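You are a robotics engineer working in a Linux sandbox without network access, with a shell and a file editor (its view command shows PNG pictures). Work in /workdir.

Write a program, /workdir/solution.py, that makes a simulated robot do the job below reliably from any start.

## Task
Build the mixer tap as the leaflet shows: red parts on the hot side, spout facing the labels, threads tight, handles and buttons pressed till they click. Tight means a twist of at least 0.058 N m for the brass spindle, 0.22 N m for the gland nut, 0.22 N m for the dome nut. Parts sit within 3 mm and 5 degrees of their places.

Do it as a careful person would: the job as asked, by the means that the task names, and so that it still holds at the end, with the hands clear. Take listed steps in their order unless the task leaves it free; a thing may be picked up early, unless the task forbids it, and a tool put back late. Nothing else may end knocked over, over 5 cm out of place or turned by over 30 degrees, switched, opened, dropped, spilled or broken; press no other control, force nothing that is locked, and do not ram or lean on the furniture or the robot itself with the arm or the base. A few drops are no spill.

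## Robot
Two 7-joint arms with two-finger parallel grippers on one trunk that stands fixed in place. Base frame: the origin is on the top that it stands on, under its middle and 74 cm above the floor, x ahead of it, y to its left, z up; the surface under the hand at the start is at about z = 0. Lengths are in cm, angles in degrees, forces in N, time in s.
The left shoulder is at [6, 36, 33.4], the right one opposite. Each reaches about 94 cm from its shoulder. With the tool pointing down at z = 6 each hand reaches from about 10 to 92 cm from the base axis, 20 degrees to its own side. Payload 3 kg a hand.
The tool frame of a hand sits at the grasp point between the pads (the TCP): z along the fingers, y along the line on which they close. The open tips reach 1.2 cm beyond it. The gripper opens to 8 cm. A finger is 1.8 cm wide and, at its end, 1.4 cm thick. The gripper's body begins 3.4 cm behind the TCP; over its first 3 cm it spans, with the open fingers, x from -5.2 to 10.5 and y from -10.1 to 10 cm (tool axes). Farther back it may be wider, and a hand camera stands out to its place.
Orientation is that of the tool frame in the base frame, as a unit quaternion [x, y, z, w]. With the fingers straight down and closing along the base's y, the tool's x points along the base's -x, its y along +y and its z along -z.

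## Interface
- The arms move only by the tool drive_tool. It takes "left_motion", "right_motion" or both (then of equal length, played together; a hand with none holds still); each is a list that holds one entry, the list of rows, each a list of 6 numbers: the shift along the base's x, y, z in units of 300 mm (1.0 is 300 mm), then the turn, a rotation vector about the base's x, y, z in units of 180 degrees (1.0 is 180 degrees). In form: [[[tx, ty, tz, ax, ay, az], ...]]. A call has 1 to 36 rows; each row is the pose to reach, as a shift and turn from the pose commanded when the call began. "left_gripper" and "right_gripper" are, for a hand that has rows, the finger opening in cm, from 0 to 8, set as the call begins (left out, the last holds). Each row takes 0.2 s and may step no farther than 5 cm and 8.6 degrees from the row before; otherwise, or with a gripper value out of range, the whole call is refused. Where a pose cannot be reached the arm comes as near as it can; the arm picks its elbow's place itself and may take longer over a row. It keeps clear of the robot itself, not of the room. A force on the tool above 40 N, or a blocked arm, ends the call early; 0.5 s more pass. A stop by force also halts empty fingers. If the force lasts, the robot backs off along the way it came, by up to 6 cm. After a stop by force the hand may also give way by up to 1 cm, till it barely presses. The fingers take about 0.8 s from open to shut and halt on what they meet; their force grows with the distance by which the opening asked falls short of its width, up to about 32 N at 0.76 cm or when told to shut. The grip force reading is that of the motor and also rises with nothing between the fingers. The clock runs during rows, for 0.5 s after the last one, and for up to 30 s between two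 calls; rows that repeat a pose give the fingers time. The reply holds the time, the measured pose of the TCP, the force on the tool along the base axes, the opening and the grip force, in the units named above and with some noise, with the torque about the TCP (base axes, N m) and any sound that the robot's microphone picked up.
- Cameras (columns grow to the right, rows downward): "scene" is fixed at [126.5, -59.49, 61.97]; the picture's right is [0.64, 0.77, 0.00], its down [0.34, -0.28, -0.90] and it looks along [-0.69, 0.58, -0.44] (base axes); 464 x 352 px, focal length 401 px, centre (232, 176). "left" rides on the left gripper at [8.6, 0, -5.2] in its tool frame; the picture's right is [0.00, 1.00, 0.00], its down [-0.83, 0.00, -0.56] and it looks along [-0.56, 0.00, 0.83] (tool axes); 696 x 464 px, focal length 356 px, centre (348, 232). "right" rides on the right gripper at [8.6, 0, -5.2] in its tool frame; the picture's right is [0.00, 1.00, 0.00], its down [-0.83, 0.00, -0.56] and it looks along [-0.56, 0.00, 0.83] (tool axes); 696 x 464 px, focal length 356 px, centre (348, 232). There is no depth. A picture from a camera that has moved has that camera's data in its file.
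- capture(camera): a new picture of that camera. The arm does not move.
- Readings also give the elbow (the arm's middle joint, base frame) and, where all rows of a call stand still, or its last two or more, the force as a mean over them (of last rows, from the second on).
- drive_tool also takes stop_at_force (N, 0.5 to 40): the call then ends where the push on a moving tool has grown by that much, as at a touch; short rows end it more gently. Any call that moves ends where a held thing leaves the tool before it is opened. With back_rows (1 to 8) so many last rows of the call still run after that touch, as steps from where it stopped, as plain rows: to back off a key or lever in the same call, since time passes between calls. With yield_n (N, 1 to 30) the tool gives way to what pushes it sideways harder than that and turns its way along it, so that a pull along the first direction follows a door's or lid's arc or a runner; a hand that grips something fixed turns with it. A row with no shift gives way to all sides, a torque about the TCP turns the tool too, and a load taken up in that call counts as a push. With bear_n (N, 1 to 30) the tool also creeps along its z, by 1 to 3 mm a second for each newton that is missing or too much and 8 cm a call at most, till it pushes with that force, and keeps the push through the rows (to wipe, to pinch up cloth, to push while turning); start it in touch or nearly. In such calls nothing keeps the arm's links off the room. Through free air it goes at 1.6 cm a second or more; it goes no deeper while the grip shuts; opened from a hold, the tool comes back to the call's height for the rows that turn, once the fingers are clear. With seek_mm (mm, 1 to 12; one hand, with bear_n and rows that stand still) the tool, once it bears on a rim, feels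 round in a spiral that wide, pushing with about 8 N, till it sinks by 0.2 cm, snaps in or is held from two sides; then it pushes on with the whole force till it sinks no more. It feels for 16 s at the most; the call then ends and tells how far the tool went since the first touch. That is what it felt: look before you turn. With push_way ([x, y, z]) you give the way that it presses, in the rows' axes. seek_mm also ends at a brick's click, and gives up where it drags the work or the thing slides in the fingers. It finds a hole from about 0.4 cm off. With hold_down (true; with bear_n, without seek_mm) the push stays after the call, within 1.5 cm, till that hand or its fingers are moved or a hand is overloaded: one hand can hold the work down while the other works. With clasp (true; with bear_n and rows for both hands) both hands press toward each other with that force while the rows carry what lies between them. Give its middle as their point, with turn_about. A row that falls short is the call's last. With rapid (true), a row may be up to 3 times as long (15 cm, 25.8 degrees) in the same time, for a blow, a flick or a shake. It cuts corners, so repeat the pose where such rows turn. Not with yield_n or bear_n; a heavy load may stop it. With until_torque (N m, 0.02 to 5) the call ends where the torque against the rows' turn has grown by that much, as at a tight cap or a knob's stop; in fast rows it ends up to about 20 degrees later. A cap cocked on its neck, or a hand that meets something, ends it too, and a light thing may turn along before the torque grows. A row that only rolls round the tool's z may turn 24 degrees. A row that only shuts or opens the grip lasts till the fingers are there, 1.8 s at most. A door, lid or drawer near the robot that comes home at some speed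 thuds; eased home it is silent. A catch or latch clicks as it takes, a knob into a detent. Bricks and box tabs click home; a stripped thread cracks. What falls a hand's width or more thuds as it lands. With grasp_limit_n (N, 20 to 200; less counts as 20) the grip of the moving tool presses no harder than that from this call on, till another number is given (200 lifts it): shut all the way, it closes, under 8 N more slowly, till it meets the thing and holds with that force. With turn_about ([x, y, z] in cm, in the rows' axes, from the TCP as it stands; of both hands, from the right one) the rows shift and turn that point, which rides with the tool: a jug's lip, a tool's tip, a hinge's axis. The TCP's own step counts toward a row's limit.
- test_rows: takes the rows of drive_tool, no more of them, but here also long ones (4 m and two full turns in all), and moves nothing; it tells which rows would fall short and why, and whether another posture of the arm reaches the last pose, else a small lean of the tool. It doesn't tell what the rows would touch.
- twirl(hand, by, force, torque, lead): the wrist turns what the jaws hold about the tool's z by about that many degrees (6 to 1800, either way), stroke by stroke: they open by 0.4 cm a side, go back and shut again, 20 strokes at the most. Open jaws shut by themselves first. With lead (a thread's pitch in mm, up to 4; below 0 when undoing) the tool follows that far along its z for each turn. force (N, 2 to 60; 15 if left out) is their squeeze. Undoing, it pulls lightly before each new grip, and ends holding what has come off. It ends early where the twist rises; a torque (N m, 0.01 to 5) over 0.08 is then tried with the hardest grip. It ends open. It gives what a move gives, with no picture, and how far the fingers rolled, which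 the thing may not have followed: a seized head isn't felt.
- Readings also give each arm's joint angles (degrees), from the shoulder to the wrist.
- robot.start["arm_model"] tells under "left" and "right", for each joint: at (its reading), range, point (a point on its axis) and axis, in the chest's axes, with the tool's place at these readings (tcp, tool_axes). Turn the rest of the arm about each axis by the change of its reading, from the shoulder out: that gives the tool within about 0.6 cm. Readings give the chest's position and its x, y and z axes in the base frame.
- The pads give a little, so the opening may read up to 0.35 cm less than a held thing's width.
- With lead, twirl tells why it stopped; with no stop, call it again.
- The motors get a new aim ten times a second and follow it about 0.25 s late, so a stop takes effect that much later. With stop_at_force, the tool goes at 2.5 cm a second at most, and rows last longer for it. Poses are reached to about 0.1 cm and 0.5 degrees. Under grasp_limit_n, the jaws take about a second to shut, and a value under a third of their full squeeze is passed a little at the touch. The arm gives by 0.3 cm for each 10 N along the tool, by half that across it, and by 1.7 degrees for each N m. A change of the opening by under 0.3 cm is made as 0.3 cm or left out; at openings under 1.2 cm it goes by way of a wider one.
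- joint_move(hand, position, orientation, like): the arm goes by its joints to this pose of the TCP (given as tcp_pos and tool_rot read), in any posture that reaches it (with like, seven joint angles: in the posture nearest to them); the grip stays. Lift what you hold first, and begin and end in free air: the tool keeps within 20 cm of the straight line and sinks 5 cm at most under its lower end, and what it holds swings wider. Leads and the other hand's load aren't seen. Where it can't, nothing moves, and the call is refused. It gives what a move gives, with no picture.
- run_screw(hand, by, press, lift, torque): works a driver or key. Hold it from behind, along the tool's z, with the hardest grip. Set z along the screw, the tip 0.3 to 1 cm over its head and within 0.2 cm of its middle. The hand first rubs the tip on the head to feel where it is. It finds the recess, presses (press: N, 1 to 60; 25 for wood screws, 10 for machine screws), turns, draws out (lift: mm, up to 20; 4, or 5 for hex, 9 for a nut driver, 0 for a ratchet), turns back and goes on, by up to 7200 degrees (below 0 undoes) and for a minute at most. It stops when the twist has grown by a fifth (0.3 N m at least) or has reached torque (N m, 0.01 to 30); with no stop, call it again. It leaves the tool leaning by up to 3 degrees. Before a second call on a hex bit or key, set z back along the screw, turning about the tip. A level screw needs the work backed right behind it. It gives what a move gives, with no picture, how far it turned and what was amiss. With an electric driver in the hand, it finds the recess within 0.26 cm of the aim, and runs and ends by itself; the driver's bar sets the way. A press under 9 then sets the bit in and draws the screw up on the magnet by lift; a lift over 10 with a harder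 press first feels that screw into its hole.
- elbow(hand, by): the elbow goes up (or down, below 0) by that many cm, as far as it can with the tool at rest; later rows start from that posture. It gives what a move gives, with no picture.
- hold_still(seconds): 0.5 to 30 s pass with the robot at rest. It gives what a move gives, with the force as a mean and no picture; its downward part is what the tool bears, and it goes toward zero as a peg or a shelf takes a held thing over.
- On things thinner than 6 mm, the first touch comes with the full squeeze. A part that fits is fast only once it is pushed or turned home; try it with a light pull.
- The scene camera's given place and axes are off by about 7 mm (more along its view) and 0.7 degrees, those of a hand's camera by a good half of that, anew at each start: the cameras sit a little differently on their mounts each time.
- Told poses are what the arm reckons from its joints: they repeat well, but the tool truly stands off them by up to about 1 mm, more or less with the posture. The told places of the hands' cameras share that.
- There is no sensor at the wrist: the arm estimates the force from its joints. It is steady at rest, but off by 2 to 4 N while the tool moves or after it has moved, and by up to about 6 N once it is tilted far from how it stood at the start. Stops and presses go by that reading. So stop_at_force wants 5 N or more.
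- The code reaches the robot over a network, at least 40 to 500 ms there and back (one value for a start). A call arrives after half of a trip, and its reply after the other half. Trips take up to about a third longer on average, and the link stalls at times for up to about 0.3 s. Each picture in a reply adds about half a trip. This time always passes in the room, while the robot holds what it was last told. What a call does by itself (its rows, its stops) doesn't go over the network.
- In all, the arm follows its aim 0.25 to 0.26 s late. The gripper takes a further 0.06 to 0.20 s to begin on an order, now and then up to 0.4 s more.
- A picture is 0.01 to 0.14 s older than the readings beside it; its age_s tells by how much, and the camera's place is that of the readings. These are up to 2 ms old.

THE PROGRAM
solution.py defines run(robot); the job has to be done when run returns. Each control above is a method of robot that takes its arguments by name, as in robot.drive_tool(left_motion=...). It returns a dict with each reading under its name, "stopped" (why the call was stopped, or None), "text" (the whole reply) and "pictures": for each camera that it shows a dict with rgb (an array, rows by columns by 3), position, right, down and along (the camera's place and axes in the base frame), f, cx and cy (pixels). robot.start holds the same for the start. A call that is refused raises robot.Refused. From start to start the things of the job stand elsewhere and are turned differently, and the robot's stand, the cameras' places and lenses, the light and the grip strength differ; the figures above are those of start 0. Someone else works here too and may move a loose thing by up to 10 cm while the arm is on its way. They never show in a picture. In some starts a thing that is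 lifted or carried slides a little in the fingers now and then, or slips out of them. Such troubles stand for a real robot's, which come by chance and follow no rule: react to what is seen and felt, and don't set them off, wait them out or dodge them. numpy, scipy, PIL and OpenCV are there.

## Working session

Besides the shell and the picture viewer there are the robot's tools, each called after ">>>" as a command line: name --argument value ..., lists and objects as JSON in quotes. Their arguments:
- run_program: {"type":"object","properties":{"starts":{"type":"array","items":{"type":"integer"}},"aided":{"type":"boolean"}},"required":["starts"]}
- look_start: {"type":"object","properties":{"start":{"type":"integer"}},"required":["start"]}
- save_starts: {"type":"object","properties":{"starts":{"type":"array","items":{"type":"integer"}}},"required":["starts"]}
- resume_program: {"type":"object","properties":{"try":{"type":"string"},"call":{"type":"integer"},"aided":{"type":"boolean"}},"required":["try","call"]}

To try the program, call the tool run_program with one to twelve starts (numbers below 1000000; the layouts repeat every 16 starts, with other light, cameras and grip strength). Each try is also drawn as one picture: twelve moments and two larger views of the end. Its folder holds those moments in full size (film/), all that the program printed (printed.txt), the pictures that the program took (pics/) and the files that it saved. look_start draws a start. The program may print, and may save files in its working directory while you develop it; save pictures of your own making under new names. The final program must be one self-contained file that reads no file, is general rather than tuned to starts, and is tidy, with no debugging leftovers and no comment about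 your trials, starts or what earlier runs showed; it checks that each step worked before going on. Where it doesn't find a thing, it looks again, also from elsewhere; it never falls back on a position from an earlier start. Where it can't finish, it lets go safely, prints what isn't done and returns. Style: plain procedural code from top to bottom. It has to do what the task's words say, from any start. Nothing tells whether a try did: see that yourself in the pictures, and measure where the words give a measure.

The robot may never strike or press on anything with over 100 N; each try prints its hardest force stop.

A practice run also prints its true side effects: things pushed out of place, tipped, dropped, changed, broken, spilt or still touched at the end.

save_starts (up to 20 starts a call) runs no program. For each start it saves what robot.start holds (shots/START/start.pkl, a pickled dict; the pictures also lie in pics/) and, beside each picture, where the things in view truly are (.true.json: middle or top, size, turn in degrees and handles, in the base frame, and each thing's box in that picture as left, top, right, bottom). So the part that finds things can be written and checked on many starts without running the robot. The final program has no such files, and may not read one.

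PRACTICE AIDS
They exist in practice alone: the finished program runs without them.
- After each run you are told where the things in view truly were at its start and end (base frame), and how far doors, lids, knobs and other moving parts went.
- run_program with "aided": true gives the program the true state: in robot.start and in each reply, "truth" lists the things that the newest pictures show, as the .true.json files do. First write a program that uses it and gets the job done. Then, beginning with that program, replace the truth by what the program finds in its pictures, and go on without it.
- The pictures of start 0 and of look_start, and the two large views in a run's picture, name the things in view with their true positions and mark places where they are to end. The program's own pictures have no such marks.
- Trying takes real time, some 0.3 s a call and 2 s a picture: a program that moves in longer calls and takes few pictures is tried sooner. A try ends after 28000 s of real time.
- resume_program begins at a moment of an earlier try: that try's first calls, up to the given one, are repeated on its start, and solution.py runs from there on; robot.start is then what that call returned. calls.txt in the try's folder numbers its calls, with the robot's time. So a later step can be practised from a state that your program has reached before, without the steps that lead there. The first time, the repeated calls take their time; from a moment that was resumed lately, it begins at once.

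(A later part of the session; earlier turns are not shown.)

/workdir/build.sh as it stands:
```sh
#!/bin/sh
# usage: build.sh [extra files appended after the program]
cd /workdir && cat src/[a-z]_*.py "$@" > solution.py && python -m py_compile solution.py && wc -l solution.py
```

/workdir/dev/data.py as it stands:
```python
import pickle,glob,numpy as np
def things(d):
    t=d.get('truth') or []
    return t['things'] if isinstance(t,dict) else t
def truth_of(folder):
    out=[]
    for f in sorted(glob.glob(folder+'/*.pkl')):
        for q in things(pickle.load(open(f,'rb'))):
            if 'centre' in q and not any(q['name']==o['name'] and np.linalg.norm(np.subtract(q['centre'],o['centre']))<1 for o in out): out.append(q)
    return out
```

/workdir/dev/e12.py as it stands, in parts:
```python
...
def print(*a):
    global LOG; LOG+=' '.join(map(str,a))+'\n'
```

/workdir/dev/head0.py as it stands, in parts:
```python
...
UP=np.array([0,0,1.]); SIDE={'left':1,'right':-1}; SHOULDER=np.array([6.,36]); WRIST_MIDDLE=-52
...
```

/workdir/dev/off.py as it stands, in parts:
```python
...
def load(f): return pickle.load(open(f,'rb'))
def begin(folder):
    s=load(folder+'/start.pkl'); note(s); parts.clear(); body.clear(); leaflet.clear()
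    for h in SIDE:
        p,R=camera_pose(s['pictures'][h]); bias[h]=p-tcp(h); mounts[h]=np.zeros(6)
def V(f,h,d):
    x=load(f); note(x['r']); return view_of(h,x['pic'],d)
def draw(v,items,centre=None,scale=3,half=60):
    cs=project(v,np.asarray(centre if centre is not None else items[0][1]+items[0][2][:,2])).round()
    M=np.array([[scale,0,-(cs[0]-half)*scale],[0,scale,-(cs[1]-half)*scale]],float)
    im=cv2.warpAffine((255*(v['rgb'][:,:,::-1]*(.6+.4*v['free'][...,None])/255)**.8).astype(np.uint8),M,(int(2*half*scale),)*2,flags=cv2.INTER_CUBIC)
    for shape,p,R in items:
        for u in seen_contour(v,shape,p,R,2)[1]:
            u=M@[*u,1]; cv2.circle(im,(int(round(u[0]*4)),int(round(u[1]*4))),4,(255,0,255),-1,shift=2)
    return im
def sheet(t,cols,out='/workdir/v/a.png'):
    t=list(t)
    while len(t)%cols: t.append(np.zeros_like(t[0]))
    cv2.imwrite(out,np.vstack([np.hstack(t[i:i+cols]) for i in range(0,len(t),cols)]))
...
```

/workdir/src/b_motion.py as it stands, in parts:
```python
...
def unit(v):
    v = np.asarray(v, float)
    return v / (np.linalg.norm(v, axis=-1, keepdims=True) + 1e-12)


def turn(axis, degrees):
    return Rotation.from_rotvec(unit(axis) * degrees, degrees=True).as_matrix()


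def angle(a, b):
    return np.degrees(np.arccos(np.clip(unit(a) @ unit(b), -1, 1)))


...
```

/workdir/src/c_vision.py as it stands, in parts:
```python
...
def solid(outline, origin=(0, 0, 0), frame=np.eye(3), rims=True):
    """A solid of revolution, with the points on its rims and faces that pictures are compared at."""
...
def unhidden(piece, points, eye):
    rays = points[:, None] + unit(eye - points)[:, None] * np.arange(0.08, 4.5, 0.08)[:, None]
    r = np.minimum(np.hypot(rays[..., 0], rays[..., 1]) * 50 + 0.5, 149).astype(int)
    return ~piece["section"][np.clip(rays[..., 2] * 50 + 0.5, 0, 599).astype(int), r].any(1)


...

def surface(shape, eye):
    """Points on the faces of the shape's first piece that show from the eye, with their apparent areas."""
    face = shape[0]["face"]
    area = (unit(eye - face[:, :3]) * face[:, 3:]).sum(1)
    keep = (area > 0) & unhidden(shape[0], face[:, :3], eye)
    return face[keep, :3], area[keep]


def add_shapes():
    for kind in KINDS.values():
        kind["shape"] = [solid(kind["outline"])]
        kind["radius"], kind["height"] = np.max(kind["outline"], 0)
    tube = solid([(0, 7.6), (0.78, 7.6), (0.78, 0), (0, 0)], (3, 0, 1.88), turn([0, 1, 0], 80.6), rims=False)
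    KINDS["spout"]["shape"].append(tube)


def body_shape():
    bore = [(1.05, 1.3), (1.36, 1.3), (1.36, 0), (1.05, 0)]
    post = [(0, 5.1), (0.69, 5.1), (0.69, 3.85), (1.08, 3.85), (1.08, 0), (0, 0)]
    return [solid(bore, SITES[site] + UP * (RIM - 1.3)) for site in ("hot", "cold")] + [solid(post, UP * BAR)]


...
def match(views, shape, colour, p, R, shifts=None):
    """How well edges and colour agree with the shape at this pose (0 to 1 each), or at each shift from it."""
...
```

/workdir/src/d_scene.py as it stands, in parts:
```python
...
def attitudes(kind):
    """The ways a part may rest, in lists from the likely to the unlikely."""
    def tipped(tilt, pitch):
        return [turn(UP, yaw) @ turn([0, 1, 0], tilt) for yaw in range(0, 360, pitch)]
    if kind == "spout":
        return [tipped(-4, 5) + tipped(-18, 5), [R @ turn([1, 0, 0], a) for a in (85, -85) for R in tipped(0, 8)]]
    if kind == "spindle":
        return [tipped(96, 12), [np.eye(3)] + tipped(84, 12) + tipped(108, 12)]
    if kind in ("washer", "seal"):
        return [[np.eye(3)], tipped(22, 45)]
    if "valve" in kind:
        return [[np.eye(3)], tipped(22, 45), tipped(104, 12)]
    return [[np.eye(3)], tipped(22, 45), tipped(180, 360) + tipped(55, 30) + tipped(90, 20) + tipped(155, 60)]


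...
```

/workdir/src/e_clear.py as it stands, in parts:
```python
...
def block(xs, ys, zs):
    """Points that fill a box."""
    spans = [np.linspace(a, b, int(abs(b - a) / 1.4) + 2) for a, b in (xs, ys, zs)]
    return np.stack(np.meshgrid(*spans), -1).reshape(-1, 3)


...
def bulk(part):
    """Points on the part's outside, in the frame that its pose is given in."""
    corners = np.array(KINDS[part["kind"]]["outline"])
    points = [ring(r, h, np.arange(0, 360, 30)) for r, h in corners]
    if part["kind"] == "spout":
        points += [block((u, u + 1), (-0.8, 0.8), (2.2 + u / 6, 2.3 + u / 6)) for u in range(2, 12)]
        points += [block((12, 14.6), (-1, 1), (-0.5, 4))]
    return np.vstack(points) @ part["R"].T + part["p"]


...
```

```bash
cd /workdir && cat src/g_handle.py src/h_steps.py
```

```text
# ---------------------------------------------------------------- handling parts

def grasps(hand, part):
    """Ways to take the part, as (cost, p, R, what to do next): fit it, pass it on, or shift it to a free place."""
    kind, spec = part["kind"], KINDS[part["kind"]]
    foot, axis = part["p"], part["R"][:, 2]
    ground = height_at(fixture_map(), middle(part))
    tilt, ways = angle(axis, UP), []
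    if tilt < 42:
        grip = spec["grip"] if foot[2] > ground + 0.6 else max(spec["grip"], TIP + 0.05)
        yaws = [(abs(yaw) / 120, yaw) for yaw in range(-180, 180, 15)]
        if kind == "spout":
            tube = heading(swing(axis, UP) @ part["R"][:, 0])
            yaws = [(0, tube - 90 * SIDE[hand]), (4, tube + 90 * SIDE[hand])]
        for cost, yaw in yaws:
            ways.append((cost, foot + axis * grip, swing(UP, axis) @ down(yaw), "fit"))
            ways.append((cost + 9, foot + axis * (grip + 0.2), swing(UP, axis) @ down(yaw, 20), "shift"))
    elif tilt > 138:
        p = foot + axis * min(0.3, max(spec["height"] - 1.75, -0.5))
        ways = [(abs(yaw) / 120, p, swing(UP, -axis) @ down(yaw), "pass") for yaw in range(-180, 180, 15)]
    else:
        slim = spec["height"] > 3 * spec["radius"]
        for share in (0.13, 0.05, 0.25, 0.45, 0.7, 0.85) if slim else (0.5,):
            for flip in (0, 180):
                for lean in (-20, 0, 20):
                    p, R = foot + axis * spec["height"] * share, down(heading(axis) + flip, lean)
                    p[2] = max(p[2], ground + 0.1 + TIP * -R[2, 2] + 0.9 * abs(R[2, 0]))
                    ready = slim and not flip and spec["height"] * share < spec["grip"] - 2.4
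                    cost = abs(share - 0.13) * 3 + abs(lean) / 15 + 9 * (not ready) if slim else lean / 15 + 6 * (not flip)
                    ways.append((cost, p, R, "pass" if ready else "shift"))
    return ways


def opening_for(part):
    spec = KINDS[part["kind"]]
    return 1.1 + (spec["width"] if angle(part["R"][:, 2], UP) < 42 else 2 * spec["radius"])


def best_grasp(hand, part):
    ways, chart, points = grasps(hand, part), obstacle_map(part), hand_points(opening_for(part))
    costs = np.maximum(*(crowding(chart, points, [(p - R[:, 2] * back, R) for _, p, R, _ in ways]) for back in (0, 3)))
    costs += [cost + strain(hand, p, R) + np.linalg.norm(p[:2] - SHOULDER * [1, SIDE[hand]]) / 10 for cost, p, R, _ in ways]
    return (costs.min(), *ways[costs.argmin()][1:])


def advance(robot, hand, p, step=0.25, force=6):
    """Moves on to p till something firmly stops the hand; gives the distance left."""
    for _ in range(4):
        start = tcp(hand)
        if move(robot, hand, p, step=step, stop_at_force=force) or np.linalg.norm(tcp(hand) - start) < 0.12:
            break
    return np.linalg.norm(tcp(hand) - p)


def seize(robot, hand, part, foot, R):
    """Shuts the jaws on the part at this pose and notes how it sits in the hand; False if they find nothing."""
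    spec = KINDS[part["kind"]]
    width = jaws(robot, hand, spec["width"] if part["kind"] == "seal" else 0, spec["squeeze"])
    if not 0.3 < width < 2 * spec["radius"] + 0.5:
        return False
    p, R = (foot - tcp(hand)) @ tool(hand), tool(hand).T @ R
    part.update(state=hand, width=width, p=p * [1, 0, 1], R=swing(R[:, 2], R[:, 2] * [1, 0, 1]) @ R)
    return True


def let_go(robot, hand):
    """Opens the jaws a little; the part stays where it is."""
    part = held(hand)
    if part:
        part.update(state="loose", p=tcp(hand) + tool(hand) @ part["p"], R=tool(hand) @ part["R"])
    jaws(robot, hand, gap(hand) + 1.2)


def check_grip(hand):
    part = held(hand)
    if part and abs(gap(hand) - part["width"]) > min(0.45, part["width"] / 2):
        raise Trouble("the %s slipped in the fingers" % part["kind"])


def pick(robot, hand, part):
    """Takes the part up; tells what to do with it next."""
    _, p, R, then = best_grasp(hand, part)
    travel(robot, hand, p - R[:, 2] * 3, R, opening_for(part))
    short = advance(robot, hand, p, step=0.4)
    if short > 0.7:
        bumps.extend(tcp(hand) + R @ [0, side * (gap(hand) / 2 + 0.7), TIP] for side in (1, -1))
        raise Trouble("the fingers met something beside the %s" % part["kind"])
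    if now["stopped"]:
        shift(robot, hand, -R[:, 2] * 0.08)
    if not seize(robot, hand, part, part["p"], part["R"]):
        raise Trouble("the jaws missed the %s" % part["kind"])
    if then == "fit" and abs(gap(hand) - KINDS[part["kind"]]["width"]) > 0.35:
        raise Trouble("the %s sits badly in the jaws" % part["kind"])
    top = aim[hand][0] + (part["R"] @ UP @ R.T if then == "fit" else UP) * 2.2
    if not move(robot, hand, top, step=0.4, stop_at_force=15) and "left the tool" not in str(now["stopped"]):
        let_go(robot, hand)
        raise Trouble("the %s did not come free" % part["kind"])
    check_grip(hand)
    return then


def set_down(robot, hand):
    """Puts the held part on a free place of the mat: upright if the hand can lean that far, else lying."""
    part = held(hand)
    tilts = {lean: angle(down(0, lean) @ part["R"][:, 2], UP) for lean in range(-20, 51, 5)}
    lean = min(tilts, key=tilts.get)
    if tilts[lean] > 35:
        lean = min(tilts, key=lambda lean: abs(tilts[lean] - 95) + abs(lean) / 2)
    R = down(0, lean)
    points = np.vstack([bulk(part), hand_points(gap(hand))]) @ R.T
    place = free_place(hand) - (bulk(part) @ R.T).mean(0) * [1, 1, 0] - UP * points[:, 2].min()
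    travel(robot, hand, place + UP * 2, R)
    advance(robot, hand, place - UP * 0.3)
    let_go(robot, hand)
    shift(robot, hand, UP * 4)
    if tilts[lean] <= 35:
        part["R"] = swing(part["R"][:, 2], UP) @ part["R"]
    part["p"][2] = MAT + depth_below(part["kind"], part["R"])


def hand_over(robot, giver):
    """Passes a part that is held by its side or foot to the other hand, which takes it by its top."""
    part, taker, side = held(giver), OTHER[giver], SIDE[giver]
    spec = KINDS[part["kind"]]
    by_foot = part["R"][2, 2] > 0.7
    G = down(-90 * side, -90 if by_foot else -45)
    G = swing(G @ part["R"][:, 2], [0, -side, 0 if by_foot else 1]) @ G
    T = down(90 * side, -90) @ turn(UP, -90 * side) if by_foot else down(90 * side, -45)
    travel(robot, giver, np.array([57.0, 3 * side, 33 if by_foot else 27]), G)
    check_grip(giver)
    look_in_hand(robot, giver)
    foot, R = tcp(giver) + tool(giver) @ part["p"], tool(giver) @ part["R"]
    p, T = foot + R[:, 2] * spec["grip"], swing(T[:, 2], -R[:, 2]) @ T
    travel(robot, taker, p + R[:, 2] * 12, T, spec["width"] + 1.6)
    move(robot, taker, p + R[:, 2] * 3)
    taken = advance(robot, taker, p, step=0.4, force=8) < 0.4 and seize(robot, taker, part, foot, R)
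    loser = giver if taken else taker
    jaws(robot, loser, 2 * spec["radius"] + 1.5)
    shift(robot, loser, -aim[loser][1][:, 2] * 10, step=2.5)
    park(robot, loser)
    if not taken:
        raise Trouble("the other hand missed the %s" % part["kind"])
    check_grip(taker)
    return taker


def fetch(robot, kind, site):
    """Gets a part of this kind into a hand, held by its top; gives that hand."""
    place = on_body("right", SITES[site])
    for _ in range(5):
        loose = [part for part in parts if part["kind"] == kind and part["state"] == "loose"]
        if loose:
            part = min(loose, key=lambda part: np.linalg.norm(part["p"] - place))
            choices = {hand: best_grasp(hand, part) for hand in SIDE}
            hand = min(SIDE, key=lambda hand: choices[hand][0])
            park(robot, OTHER[hand])
        if not loose or not locate(robot, hand, part, heading(-choices[hand][2][:, 0])):
            search(robot, kind)
            continue
        then = pick(robot, hand, part)
        if then != "shift":
            return hand if then == "fit" else hand_over(robot, hand)
        set_down(robot, hand)
    raise Trouble("no %s could be taken up" % kind)


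def free_hands(robot):
    """After a mishap: puts down what a hand still holds, and lifts both hands clear."""
    for hand in SIDE:
        resync(hand)
        part = held(hand)
        if part and gap(hand) > 0.1:
            part["width"] = gap(hand)
            park(robot, OTHER[hand])
            set_down(robot, hand)
        elif part:
            parts[:] = [other for other in parts if other is not part]
        elif aim[hand][0][2] < 18:
            let_go(robot, hand)
            shift(robot, hand, -aim[hand][1][:, 2] * 4, step=1)


# ---------------------------------------------------------------- fitting parts

def foot_height(hand):
    return (tcp(hand) + tool(hand) @ held(hand)["p"] - body[hand][0])[2]


def stack_height(site):
    return height_at(widened(obstacle_map(), 0.5), on_body("right", SITES[site]))


def over_site(hand, site, height):
    """The tool's pose that holds its part upright over the site, with its foot at this height."""
    part = held(hand)
    front = heading(body[hand][1][:, 0])
    R = down(front - 45 * SIDE[hand] * (part["kind"] == "seal"))
    R = swing(R @ part["R"][:, 2], UP) @ R
    place = on_body(hand, SITES[site] + UP * height)
    if part["kind"] == "spout":
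        R = turn(UP, front - heading(R @ part["R"][:, 0])) @ R
        R = min((turn(UP, off) @ R for off in (0, 15, -15, 30, -30, 45, -45)), key=lambda R: strain(hand, place, R))
    return place - R @ part["p"], R


def insert(robot, hand, site):
    """Lowers the held part into or onto its site, feeling for the way in where it catches."""
    part = held(hand)
    spec = KINDS[part["kind"]]
    hover = stack_height(site) + 1.2
    for _ in range(3):
        travel(robot, hand, *over_site(hand, site, hover))
        check_grip(hand)
        look_in_hand(robot, hand)
        move(robot, hand, *over_site(hand, site, hover - 0.4))
        p = over_site(hand, site, spec["seat"] - 0.3)[0]
        if spec["width"] < 3.4:
            p[2] = max(p[2], RIM + TIP + 0.3)
        advance(robot, hand, p)
        if foot_height(hand) > spec["entered"]:
            play(robot, {hand: [aim[hand]] * 3}, bear_n=10, seek_mm=3)
            resync(hand)
        check_grip(hand)
        if foot_height(hand) < spec["entered"]:
            return
    raise Trouble("the %s does not go in" % part["kind"])


def press(robot, hand, force):
    play(robot, {hand: [aim[hand]] * 8}, bear_n=force)


def feel_top(robot, hand, kind, site):
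    """Lays the fingertips on the part at the site; gives how far it stands above its seat."""
    spec = KINDS[kind]
    place, R = on_body(hand, SITES[site] + UP * TIP), down(heading(-aim[hand][1][:, 0]))
    top = spec["seat"] + spec["height"]
    above = place + UP * max(top + 2, stack_height(site) + 1)
    shift(robot, hand, UP * max(0, above[2] - aim[hand][0][2]), step=2.5)
    move(robot, hand, above, R, spec["probe"], grasp_limit_n=200)
    jaws(robot, hand, spec["probe"])
    advance(robot, hand, place + UP * (top - 0.1 if kind == "seal" else top - 0.5), step=0.4)
    return tcp(hand)[2] - place[2] - top


def twirl(robot, hand, **how):
    """Turns the part; True if that ended at the torque asked for."""
    note(robot.twirl(hand=hand, force=25, **how))
    resync(hand)
    return "rose to the torque" in now["text"]


def screw_home(robot, hand, kind, site):
    """Runs the entered part down its thread and tightens it; True if it then is tight on its seat."""
    spec, part = KINDS[kind], held(hand)
    lead, turns, snug, tight = spec["thread"]
    excess = foot_height(hand) - spec["seat"]
    seated = on_body(hand, SITES[site] + UP * (spec["seat"] + spec["grip"]))
    square = angle(aim[hand][1][:, 2], -UP) < 2.5 and np.linalg.norm((tcp(hand) - seated)[:2]) < 0.12
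    part.update(state="loose", p=seated + UP * (excess - spec["grip"]), R=np.eye(3))
    for _ in range(4):
        if not square:
            let_go(robot, hand)
            move(robot, hand, aim[hand][0], grip=spec["width"] + 1.2)
            jaws(robot, hand, spec["width"] + 1.2)
            move(robot, hand, seated + UP * excess, down(heading(-aim[hand][1][:, 0])), step=0.5, stop_at_force=10)
        lowest = aim[hand][0][2] - excess - 0.25
        firm = False
        for _ in range(int(turns) + 3):
            firm = twirl(robot, hand, by=400, torque=snug, lead=lead)
            if firm or aim[hand][0][2] < lowest or "nothing" in now["text"]:
                break
        if firm:
            twirl(robot, hand, by=60, torque=tight)
        before, excess, square = excess, feel_top(robot, hand, kind, site), False
        if firm and abs(excess) < 0.2:
            return True
        part["p"] = seated + UP * (excess - spec["grip"])
        if excess < -0.4 or excess > max(before, lead * turns / 10) - 0.15:
            return False
        shift(robot, hand, UP * 0.3)
    return False


def click_home(robot, hand, kind, site):
    """Presses the entered part till it clicks; True if it then is on its seat."""
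    press(robot, hand, 26)
    if not heard:
        play(robot, {hand: [aim[hand]] * 3}, bear_n=28, seek_mm=2)
        resync(hand)
    let_go(robot, hand)
    excess = feel_top(robot, hand, kind, site)
    if not heard and -0.2 < excess < 0.7:
        press(robot, hand, 30)
        excess = feel_top(robot, hand, kind, site)
    return abs(excess) < (0.25 if heard else 0.12)


def slide_home(robot, hand, site):
    """Pushes the seal from the post's shoulder down to its foot; True if it went there."""
    let_go(robot, hand)
    spec = KINDS["seal"]
    if not 0.3 < feel_top(robot, hand, "seal", site) < spec["entered"] - spec["seat"]:
        return False
    seated = on_body(hand, SITES[site] + UP * (spec["seat"] + spec["height"] + TIP))
    advance(robot, hand, seated, step=0.4, force=25)
    press(robot, hand, 25)
    return tcp(hand)[2] < seated[2] + 0.2


def fit_part(robot, kind, site):
    hand = fetch(robot, kind, site)
    part, spec = held(hand), KINDS[kind]
    heard.clear()
    insert(robot, hand, site)
    if "thread" in spec:
        done = screw_home(robot, hand, kind, site)
    elif kind == "handle" or "button" in kind:
        done = click_home(robot, hand, kind, site)
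    elif kind == "seal":
        done = slide_home(robot, hand, site)
    else:
        if kind == "spout":
            press(robot, hand, 15)
        let_go(robot, hand)
        done = abs(feel_top(robot, hand, kind, site)) < 0.2
    shift(robot, hand, UP * 2, step=1)
    if not done:
        raise Trouble("the %s is not on its seat" % kind)
    R = turn(UP, heading(part["R"][:, 0]))
    part.update(state="fitted", p=on_body("right", SITES[site] + UP * spec["seat"]), R=R)
    bumps.clear()


def aim_spout(robot):
    """Looks which way the spout points, and swivels it till it faces the labels."""
    part = next(part for part in parts if part["kind"] == "spout")
    hand = min(SIDE, key=lambda hand: abs(aim[hand][0][1] - part["p"][1]))
    shape, front = KINDS["spout"]["shape"], heading(body[hand][1][:, 0])
    p = on_body(hand, UP * KINDS["spout"]["seat"])
    park(robot, OTHER[hand])
    for _ in range(4):
        views = close_views(robot, hand, part, front - 90 * SIDE[hand])
        R = max((turn(UP, front + off) for off in np.arange(-60, 60, 1.5)),
                key=lambda R: match(views, shape, None, p, R, np.zeros((1, 3)))[0][0])
        tube = heading(fit(views, shape, p, R, [0.03, 0.03, 0.03, 0.3, 1, 2], p)[1][:, 0])
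        part["R"], off = turn(UP, tube), wrap(front - tube)
        if abs(off) < 2:
            return
        arc = [(p + turn(UP, yaw) @ [8, 0, 3], down(yaw)) for yaw in tube + np.linspace(0, off, int(abs(off) / 2) + 2)]
        travel(robot, hand, arc[0][0] + UP * 3, arc[0][1], 3)
        advance(robot, hand, arc[0][0], step=0.4)
        jaws(robot, hand, 0, 20)
        play(robot, {hand: arc}, stop_at_force=20)
        let_go(robot, hand)
        shift(robot, hand, UP * 3, step=1)
    raise Trouble("the spout does not face the labels")


def persist(robot, step, *args):
    """Does a step, and after a mishap tidies up and does it again."""
    for attempt in range(8):
        try:
            if attempt:
                free_hands(robot)
            return step(robot, *args)
        except (Trouble, robot.Refused) as trouble:
            last = trouble
            if "to be seen" in str(trouble):
                break
    raise Trouble(last)


def withdraw(robot):
    free_hands(robot)
    for hand in SIDE:
        park(robot, hand)


def run(robot):
    add_shapes()
    note(robot.start)
    todo = list(STEPS)
    try:
        get_bearings(robot)
        while todo:
            persist(robot, fit_part, *todo[0])
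            if todo[0][0] in ("spout", "dome nut"):
                persist(robot, aim_spout)
            todo.pop(0)
    except (Trouble, robot.Refused) as trouble:
        print("Stopped: %s. Not done: %s." % (trouble, ", ".join("%s (%s)" % step for step in todo)))
    try:
        if body:
            persist(robot, withdraw)
    except Trouble as trouble:
        print("The hands are not back in their places: %s." % trouble)
```

```bash
cd /workdir && cat dev/wrap.py dev/off.py dev/t4.py dev/t5.py dev/t6.py; ls runs | tail -30
```

```text
# ================= development wrapper (not part of the program)
import time as _time, pickle as _pickle, traceback as _tb, functools as _ft
_L = []; _M = dict(n=0, truth={}, views=[], depth=0)
_NAME = {'swivel spout':'spout','fluted handle':'handle','gland nut':'gland nut','spout seal':'seal','dome nut':'dome nut','brass spindle':'spindle','red jumper valve':'red valve','black jumper valve':'black valve','brass washer':'washer','cone packing':'packing','red index button':'red button','blue index button':'blue button'}
def _log(*a):
    _L.append(' '.join(x if isinstance(x, str) else np.array2string(np.asarray(x, float), precision=2, suppress_small=True, separator=',', max_line_width=999) for x in a))
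def _save():
    open('log.txt', 'w').write('\n'.join(_L) + '\n'); _pickle.dump(_M['views'], open('views.pkl', 'wb'))
class _Robot:
    def __init__(s, r): s.r = r; s.start = r.start; s.Refused = r.Refused
    def __getattr__(s, name):
        def call(**kw):
            r = getattr(s.r, name)(**kw); _M['n'] += 1
            t = r.get('truth')
            if t: _M['truth'] = t['things'] if isinstance(t, dict) else t
            if name != 'capture':
                hs = [h for h in SIDE if h + '_motion' in kw or kw.get('hand') == h]
                opts = ' '.join('%s=%s' % (k, round(v, 3) if isinstance(v, float) else v) for k, v in kw.items() if 'motion' not in k and k != 'hand')
                extra = ' | '.join(l[:130] for l in r['text'].split('\n') if not l.startswith(('t:', 'left_', 'right_', 'chest', 'left joints', 'right joints', 'stops so far')))
                h = hs[0] if hs else 'left'
                R = Rotation.from_quat(r[h + '_tool_rot']).as_matrix()
                _log('    #%d t%.0f' % (_M['n'], r['t']), name[:5], '+'.join(x[0] for x in hs), opts, r[h + '_tcp_pos'], 'yaw %.0f lean %.0f' % (heading(-(swing(R[:, 2], -UP) @ R)[:, 0]), angle(R[:, 2], -UP)), 'F', np.round(r[h + '_force']), 'gap %.2f' % r[h + '_finger_gap'], extra)
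            return r
        return call
def _true(kind, c):
    d = [(np.linalg.norm(np.subtract(q['centre'], c)), q) for q in _M['truth'] if _NAME.get(q['name']) == kind and 'centre' in q]
    if not d: return ''
    q = min(d, key=lambda x: x[0])[1]
    return 'TRUE-mine %s tilt %s' % (np.round(np.subtract(q['centre'], c), 2).tolist(), q.get('tilt'))
def _desc(part):
    p, R = part['p'], part['R']
    if part['state'] in SIDE: p, R = tcp(part['state']) + tool(part['state']) @ p, tool(part['state']) @ R
    c = p + R @ ([6.4, 0, 1.6] if part['kind'] == 'spout' else [0, 0, KINDS[part['kind']]['height'] / 2])
    return '%s %s tilt %.0f hd %.0f sc %.2f %s' % (part['kind'], np.round(p, 2).tolist(), angle(R[:, 2], UP), heading(R[:, 0 if part['kind'] == 'spout' else 2]), part['score'], _true(part['kind'], c))
def _wrap(name, after):
    f = globals()[name]
    @_ft.wraps(f)
    def g(*a, **k):
        try: r = f(*a, **k)
        except Trouble as e:
            if name in ('fit_part', 'aim_spout', 'free_hands', 'get_bearings'): _log('!! TROUBLE', name, str(e)); print('t%.0f #%d TROUBLE' % (now['t'], _M['n']), e); _save()
            raise
        after(r, *a, **k); return r
    globals()[name] = g
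def _copy(): return [dict(p) for p in parts]
_wrap('look', lambda r, robot, hand, d: _M['views'].append(dict(n=_M['n'], hand=hand, d=d, gap=gap(hand), bias=dict(bias), mounts=dict(mounts), body=dict(body), leaflet=dict(leaflet), parts=_copy(), truth=_M['truth'])))
_wrap('calibrate', lambda r, hand, *a: _log('CAL', hand, str(r), body[hand][0], Rotation.from_matrix(body[hand][1]).as_rotvec(degrees=True), mounts[hand]))
_wrap('find_leaflet', lambda r, *a: _log('LEAFLET', str(r), leaflet['foot'], heading(leaflet['R'][:, 0])))
_wrap('find_parts', lambda r, *a: [_log('FOUND', _desc(p).split(' TRUE')[0]) for p in parts if p['state'] == 'loose'] + [_log('MISSING', str([k for k in KINDS if missing(k)]), 'cpu %.0f' % _time.process_time())])
_wrap('locate', lambda r, robot, hand, part, yaw: _log('  LOCATE #%d' % _M['n'], str(r), _desc(part)))
_wrap('look_in_hand', lambda r, robot, hand: _log('  INHAND #%d' % _M['n'], held(hand)['p'], held(hand)['R'][:, 2], _desc(held(hand))))
_wrap('pick', lambda r, robot, hand, part: _log('  PICK', hand, r, 'gap %.2f' % gap(hand), part['p'], part['R'][:, 2]))
_wrap('insert', lambda r, robot, hand, site: _log('  IN', held(hand)['kind'], 'foot %.2f' % foot_height(hand)))
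_wrap('feel_top', lambda r, robot, hand, kind, site: _log('  FEEL', kind, hand, '%.2f' % r))
_wrap('fit_part', lambda r, robot, kind, site: (_log('DONE', kind, site, 't%.0f #%d cpu %.0f' % (now['t'], _M['n'], _time.process_time())), _save()))
_wrap('aim_spout', lambda r, robot: _log('SPOUT', [heading(p['R'][:, 0]) for p in parts if p['kind'] == 'spout']))
_run = run
def run(robot):
    t0 = _time.time()
    try: _run(_Robot(robot))
    except Exception: _log(_tb.format_exc()); print(_tb.format_exc()[-900:])
    print('end t%.0f calls %d cpu %.0f real %.0f fitted %d' % (now['t'], _M['n'], _time.process_time(), _time.time() - t0, sum(p['state'] == 'fitted' for p in parts)))
    _save()
"""offline access to the program"""
import sys,glob,pickle,time,os
sys.path.insert(0,'/workdir/dev')
src=''.join(open(f).read() for f in sorted(glob.glob('/workdir/src/[a-z]_*.py')))
exec(compile(src,'prog','exec'))
np.set_printoptions(suppress=True,linewidth=200,precision=2)
from data import truth_of,things
add_shapes()
def load(f): return pickle.load(open(f,'rb'))
def begin(folder):
    s=load(folder+'/start.pkl'); note(s); parts.clear(); body.clear(); leaflet.clear()
    for h in SIDE:
        p,R=camera_pose(s['pictures'][h]); bias[h]=p-tcp(h); mounts[h]=np.zeros(6)
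def V(f,h,d):
    x=load(f); note(x['r']); return view_of(h,x['pic'],d)
def draw(v,items,centre=None,scale=3,half=60):
    cs=project(v,np.asarray(centre if centre is not None else items[0][1]+items[0][2][:,2])).round()
    M=np.array([[scale,0,-(cs[0]-half)*scale],[0,scale,-(cs[1]-half)*scale]],float)
    im=cv2.warpAffine((255*(v['rgb'][:,:,::-1]*(.6+.4*v['free'][...,None])/255)**.8).astype(np.uint8),M,(int(2*half*scale),)*2,flags=cv2.INTER_CUBIC)
    for shape,p,R in items:
        for u in seen_contour(v,shape,p,R,2)[1]:
            u=M@[*u,1]; cv2.circle(im,(int(round(u[0]*4)),int(round(u[1]*4))),4,(255,0,255),-1,shift=2)
    return im
def sheet(t,cols,out='/workdir/v/a.png'):
    t=list(t)
    while len(t)%cols: t.append(np.zeros_like(t[0]))
    cv2.imwrite(out,np.vstack([np.hstack(t[i:i+cols]) for i in range(0,len(t),cols)]))
PAL=np.array([(60,90,60),(0,0,255),(255,60,0),(0,200,255),(0,0,0),(230,230,230)],np.uint8)
NAME={'swivel spout':'spout','fluted handle':'handle','gland nut':'gland nut','spout seal':'seal','dome nut':'dome nut','brass spindle':'spindle','red jumper valve':'red valve','black jumper valve':'black valve','brass washer':'washer','cone packing':'packing','red index button':'red button','blue index button':'blue button'}
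def tmid(part):
    return part['p']+part['R']@[6.4,0,1.6] if part['kind']=='spout' else middle(part)
def nearest_truth(T,part):
    d=[(np.linalg.norm(np.subtract(q['centre'],tmid(part))),q) for q in T if NAME.get(q['name'])==part['kind']]
    return min(d,key=lambda x:x[0]) if d else (99,None)
exec(open('dev/off.py').read())
for s in map(int,sys.argv[1:]):
    f=f'runs/013_start{s}'; begin(f); m,b_,l=load(f+'/cal.p'); mounts.update(m); body.update(b_)
    S=[V(f'{f}/s{h[0]}{k}.pkl',h,29) for h in SIDE for k in range(4)]; T=truth_of(f); t0=time.time()
    ok=find_leaflet(S)
    if not ok: leaflet.update(foot=np.array([30,0,0.]),R=np.eye(3))
    find_parts(S)
    print(s,ok,leaflet['foot'],'%.0fs'%(time.time()-t0),' '.join('%s:%.2f[%.1f]'%(p['kind'][:5],p['score'],nearest_truth(T,p)[0]) for p in parts),'MISSING',[k for k in KINDS if missing(k)])
    t0=time.time()
    print('    ',' '.join('%s:%s%.0f/%.0f%s'%(p['kind'][:5],h[0],g[0],heading(-g[2][:,0]),g[3][0]) for p in parts for h,g in [min(((h,best_grasp(h,p)) for h in SIDE),key=lambda x:x[1][0])]),'%.1fs'%(time.time()-t0))
exec(open('dev/off.py').read())
t=[]
for s in (2,3,4,6,12,13):
    f=f'runs/013_start{s}'; begin(f); m,b_,l=load(f+'/cal.p'); mounts.update(m); body.update(b_)
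    S=[V(f'{f}/s{h[0]}{k}.pkl',h,29) for h in SIDE for k in range(4)]; T=truth_of(f)
    q=[q for q in T if q['name']=='swivel spout'][0]; c=np.array(q['centre'])
    leaflet.update(foot=np.array([35,0,0.]),R=np.eye(3)); sp=spots(S,'grey',.9,2.2,60,open_ground()); near=[(i,x) for i,x in enumerate(sp) if np.linalg.norm((x-c)[:2])<9.5]
    rs=[try_spot(S,'spout',x,attitudes('spout')[0],[0,.45,.9]) for i,x in near]; rs=[r for r in rs if r]
    r=max(rs,key=lambda r:r['score'])
    print(s,c,q['yaw'],q['tilt'],[i for i,x in near],[round(float(r['score']),2) for r in rs],r['p'],angle(r['R'][:,2],UP),match(showing(S,c,3),KINDS['spout']['shape'],'grey',r['p'],r['R']))
    for v in (showing(S,c)*2)[:2]: t.append(draw(v,[(KINDS['spout']['shape'],r['p'],r['R'])],c,1.3,125))
sheet(t,6)
exec(open('dev/off.py').read())
f='runs/013_start0'; begin(f); m,b_,l=load(f+'/cal.p'); mounts.update(m)
def mk(x):
    h0,sl,r,uo,ho,ro,hh=x
    return [solid(KINDS['spout']['outline']),solid([(0,8.6),(r,8.6),(r,0),(0,0)],(2.4,0,h0),turn([0,1,0],90-sl),rims=False),
      solid([(0,hh),(ro,hh),(ro,0),(0,0)],(uo,0,ho))]
sh=mk([1.75,8,.78,13.6,-.65,1.0,1.0])
Vs=[V(f'runs/{n}.pkl','right',18) for n in ('004_start0/spout_a','004_start0/spout_b','014_start0/s_over')]
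p=np.array([72.03,-1.58,.93]); R=Rotation.from_rotvec([-.013,-.05,0]).as_matrix()@turn(UP,165)
t=[draw(v,[(sh,p,R)],p+R@[6.4,0,1.6],1.5,210) for v in Vs]
for n in ('017_start0/p_over','017_start0/p_done','018_start0/p_done'):
    try:
        v=V(f'runs/{n}.pkl','right',18); q=[q for q in things(load(f'runs/{n}.pkl')) if 'swivel' in q['name']]; print(n,q,v['p'])
        R=turn(UP,q[0]['yaw']-90)@turn([0,1,0],q[0]['tilt']); R=R if R[0,0]>0 else turn(UP,180)@R; p=np.array([50.5,-1,6.2 if 'done' in n else v['p'][2]-4.1])
        t.append(draw(v,[(sh,p,R)],p+R@[6.4,0,1.6],1.5,210))
    except Exception as e: print(n,e)
sheet(t,3)
002_start0
003_start0
004_start0
005_start0
006_start0
007_start0
008_start0
009_start0
010_start0
011_start0
013_start0
013_start1
013_start12
013_start13
013_start2
013_start3
013_start4
013_start6
014_start0
015_start0
015_start16
016_start0
017_start0
017_start32
018_start0
018_start32
```

```bash
cd /workdir && cat > dev/t7.py <<'EOF'
exec(open('dev/off.py').read())
f='runs/013_start0'; begin(f); m,b_,l=load(f+'/cal.p'); mounts.update(m)
Vs=[V(f'runs/{n}.pkl','right',18) for n in ('004_start0/spout_a','004_start0/spout_b','014_start0/s_over')]
p=np.array([72.03,-1.58,.93]); R=Rotation.from_rotvec([-.013,-.05,0]).as_matrix()@turn(UP,165)
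items=[(v,p,R) for v in Vs]
v=V('runs/017_start0/p_over.pkl','right',18); q=[q for q in things(load('runs/017_start0/p_over.pkl')) if 'swivel' in q['name']]; print(q)
t=[]
for v,p,R in items:
    t.append(draw(v,[],p+R@[13,0,1],7,40))
    t.append(draw(v,[([solid([(0,1.55),(.98,1.55),(.98,0),(0,0)],(13.65,0,-.55))],p,R)],p+R@[13,0,1],7,40))
sheet(t,2)
EOF
python dev/t7.py; ls runs/017_start0 runs/018_start0 | head -80
```

```text
runs/017_start0:
b_done.pkl
calls.txt
film
film.png
log.txt
pics
printed.txt
s_done.pkl
s_in.pkl
solution.py

runs/018_start0:
calls.txt
film
film.png
log.txt
p_done.pkl
p_over.pkl
pics
printed.txt
s_done.pkl
s_in.pkl
solution.pyTraceback (most recent call last):
  File "/workdir/dev/t7.py", line 6, in <module>
    v=V('runs/017_start0/p_over.pkl','right',18); q=[q for q in things(load('runs/017_start0/p_over.pkl')) if 'swivel' in q['name']]; print(q)
  File "<string>", line 15, in V
  File "<string>", line 9, in load
FileNotFoundError: [Errno 2] No such file or directory: 'runs/017_start0/p_over.pkl'
```

```bash
cd /workdir && sed -i '/017_start0/d' dev/t7.py && sed -i 's/^t=\[\]/items.append((V("runs\/018_start0\/p_done.pkl","right",18),np.array([50.5,-1,6.2]),turn(UP,-2)@turn([0,1,0],2)))\nt=[]/' dev/t7.py && sed -i 's/sheet(t,2)/sheet(t[::2]+t[1::2],4)/; s/,7,40/,5,45/g' dev/t7.py && python dev/t7.py && echo ok
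```

```text
ok
```

View /workdir/v/a.png

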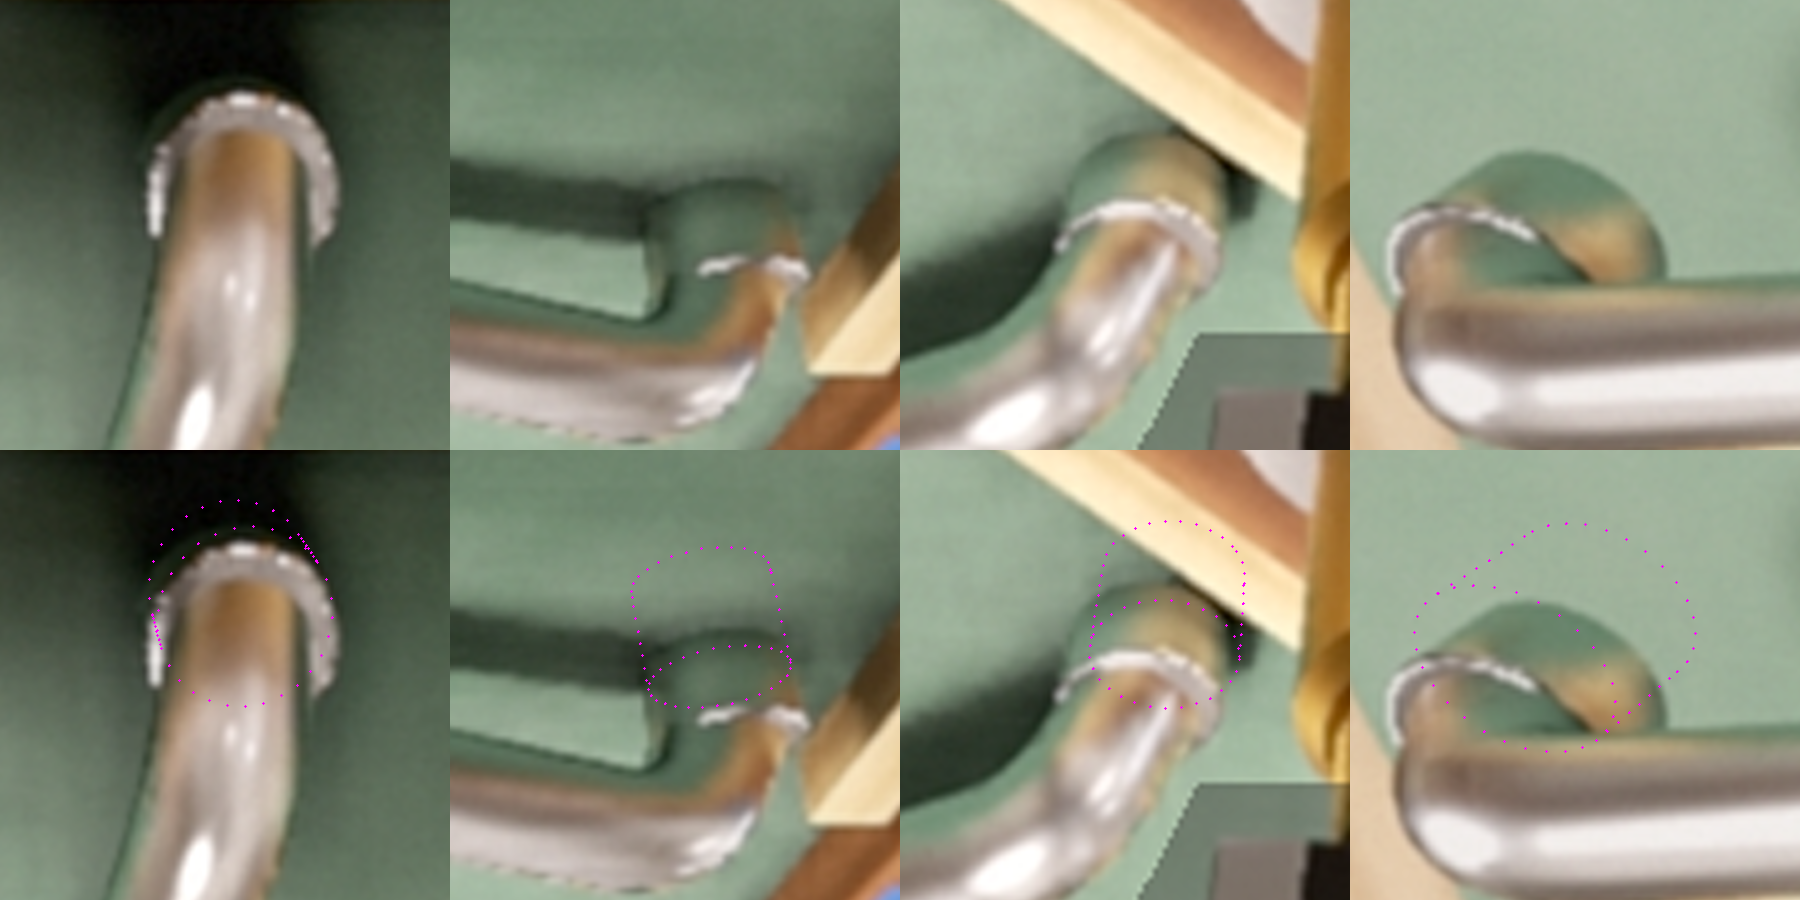

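```bash
cd /workdir && cat > dev/t7.py <<'EOF'
exec(open('dev/off.py').read())
f='runs/013_start0'; begin(f); m,b_,l=load(f+'/cal.p'); mounts.update(m)
Vs=[V(f'runs/{n}.pkl','right',18) for n in ('004_start0/spout_a','004_start0/spout_b','014_start0/s_over')]
p=np.array([72.03,-1.58,.93]); R=Rotation.from_rotvec([-.013,-.05,0]).as_matrix()@turn(UP,165)
hub=[solid(KINDS['spout']['outline'])]
p,R=fit(Vs,hub,p,R,[.2,.2,.2,.5,.5,.01],p+UP*2); print(p,angle(R[:,2],UP))
best=[]
for yaw in (-1,0,1):
  for ro in (1.0,1.08):
    for hh in (1.2,1.5):
      for u in np.arange(13.2,13.9,.1):
        for h in np.arange(1.9,2.6,.1):
            sh=[solid([(0.8,hh),(ro,hh),(ro,0),(0.8,0)],(u,0,h-hh))]
            best.append((match(Vs,sh,None,p,turn(UP,yaw)@R)[0][0],yaw,ro,hh,u,h))
best.sort(reverse=True); print(np.array(best[:6]))
yaw=best[0][1]; R=turn(UP,yaw)@R
b2=[]
for h0 in np.arange(1.6,2.2,.1):
    for sl in np.arange(6,12,.75):
        for r in (.75,.8,.85):
            sh=[solid([(0,8.6),(r,8.6),(r,0),(0,0)],(2.4,0,h0),turn([0,1,0],90-sl),rims=False)]
            b2.append((match(Vs,sh,None,p,R)[0][0],h0,sl,r))
b2.sort(reverse=True); print(np.array(b2[:6]))
_,_,ro,hh,u,h=best[0]; _,h0,sl,r=b2[0]
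sh=hub+[solid([(0.8,hh),(ro,hh),(ro,0),(0.8,0)],(u,0,h-hh)),solid([(0,8.6),(r,8.6),(r,0),(0,0)],(2.4,0,h0),turn([0,1,0],90-sl),rims=False)]
items=[(v,p,R) for v in Vs]+[(V("runs/018_start0/p_done.pkl","right",18),np.array([50.5,-1,6.2]),turn(UP,-2)@turn([0,1,0],2))]
sheet([draw(v,[(sh,p,R)],p+R@[6.4,0,1.6],2,190) for v,p,R in items],2)
EOF
python dev/t7.py && echo ok
```

```text
[72.02 -1.68  0.97] 3.199543399076574
[[ 0.3   0.    1.08  1.2  13.5   2.  ]
 [ 0.3   0.    1.08  1.5  13.5   2.  ]
 [ 0.29  0.    1.08  1.5  13.5   2.1 ]
 [ 0.28  0.    1.    1.5  13.5   2.2 ]
 [ 0.28  0.    1.08  1.2  13.5   1.9 ]
 [ 0.28  0.    1.08  1.5  13.6   2.1 ]]
[[ 0.69  1.7  10.5   0.75]
 [ 0.67  1.8   9.    0.75]
 [ 0.67  1.7   9.75  0.75]
 [ 0.67  1.7  10.5   0.8 ]
 [ 0.66  1.6  11.25  0.75]
 [ 0.66  1.8   9.75  0.75]]
ok
```

```bash
cd /workdir && python - <<'EOF'
import re
f='src/c_vision.py'; s=open(f).read()
old=s[s.index('def surface(shape, eye):'):s.index('def add_shapes():')]
new='''def surface(shape, eye):
    """Points on the shape's faces that show from the eye, with their apparent areas."""
    found = []
    for piece in shape:
        e, face = (eye - piece["origin"]) @ piece["frame"], piece["face"]
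        area = (unit(e - face[:, :3]) * face[:, 3:]).sum(1)
        keep = (area > 0) & unhidden(piece, face[:, :3], e)
        found.append(np.c_[face[keep, :3] @ piece["frame"].T + piece["origin"], area[keep]])
    found = np.vstack(found)
    return found[:, :3], found[:, 3]


'''
s=s.replace(old,new)
old=s[s.index('    tube = solid([(0, 7.6)'):s.index('def body_shape')]
new='''    tube = [(0, 8.8)] + [(0.77, h) for h in np.linspace(8.8, 0, 5)] + [(0, 0)]
    outlet = [(0.8, 1.35), (1.05, 1.35), (1.05, 0), (0.8, 0)]
    KINDS["spout"]["shape"] += [solid(tube, (2.4, 0, 1.72), turn([0, 1, 0], 80), False), solid(outlet, (13.5, 0, 0.7))]


'''
s=s.replace(old,new)
open(f,'w').write(s)
f='src/d_scene.py'; s=open(f).read()
s=s.replace("return [tipped(-4, 5) + tipped(-18, 5), [R","return [tipped(4, 5) + tipped(-6, 5) + tipped(-18, 5), [R")
open(f,'w').write(s)
f='src/e_clear.py'; s=open(f).read()
s=s.replace("(2.2 + u / 6, 2.3 + u / 6)","(2.1 + u / 5.7, 2.3 + u / 5.7)").replace("block((12, 14.6), (-1, 1), (-0.5, 4))","block((12, 14.6), (-1, 1), (0.7, 4.2))")
open(f,'w').write(s)
EOF
python dev/t5.py
```

```text
2 [ 60.7 -13.9   2.9] -167.0 3 [3, 4, 6, 7, 9, 10, 16] [0.55, 0.55] [ 62.14 -20.34   0.96] 4.312390260645478 (array([0.55]), array([0.65]))
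3 [ 68.4 -19.4   2.5] 73.0 7 [2, 4, 6, 7, 9, 20, 26, 38, 43, 55] [0.48, 0.48, 0.36] [ 62.05 -17.5    1.19] 6.02120002403793 (array([0.48]), array([0.54]))
4 [ 69.4 -21.6   2.4] -120.0 1 [0, 2, 3, 6, 8, 9, 14, 19, 32, 33, 43, 47, 56] [0.43, 0.55, 0.43, 0.43, 0.14, 0.43] [ 74.78 -24.69   0.32] 2.412133724481736 (array([0.33]), array([0.63]))
6 [ 72.  -11.    2.5] 29.0 7 [2, 4, 6, 8, 10, 13, 17, 21, 35, 40, 43, 44, 48, 58] [0.46, 0.46, 0.41, 0.39, 0.41] [68.68 -5.35  0.95] 4.860313932290245 (array([0.46]), array([0.53]))
12 [66.6 -6.   2.9] -130.0 3 [2, 4, 5, 7, 8, 9, 14, 21, 23, 25, 29, 40, 45, 53, 55] [0.47, 0.52, 0.52, 0.52, 0.52, 0.52] [ 71.73 -10.02   1.08] 2.696934476750542 (array([0.47]), array([0.66]))
13 [ 69.1 -12.4   2.7] -46.0 20 [0, 1, 4, 7, 9, 12, 16, 24, 28, 36, 37, 40, 51, 54] [0.37, 0.37, 0.37, 0.37] [74.26 -8.06  0.46] 4.441956523011973 (array([0.34]), array([0.56]))
```

View /workdir/v/a.png

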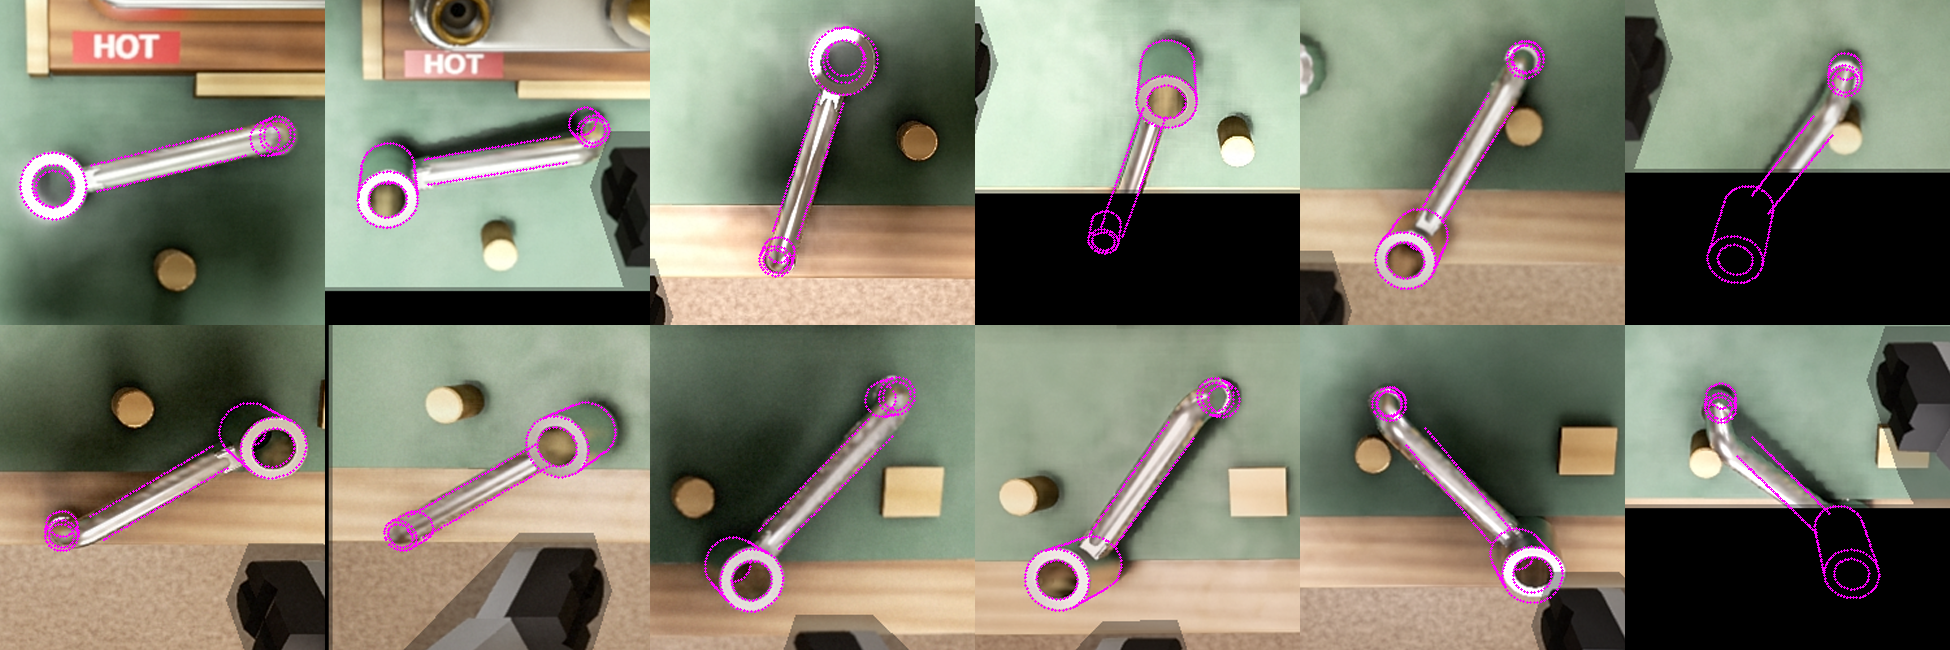

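```bash
cd /workdir && python - <<'EOF'
f='src/d_scene.py'; s=open(f).read()
old=s[s.index('        return [tipped(4, 5) + tipped(-6, 5)'):s.index('    if kind == "spindle":')]
new='''        return [[R @ turn([1, 0, 0], roll) for roll in rolls for R in tipped(3, 5)]
                for rolls in ((0,), (20, -20), (85, -85))]
'''
s=s.replace(old,new)
open(f,'w').write(s)
EOF
./build.sh dev/wrap.py
```

```text
1370 solution.py
```

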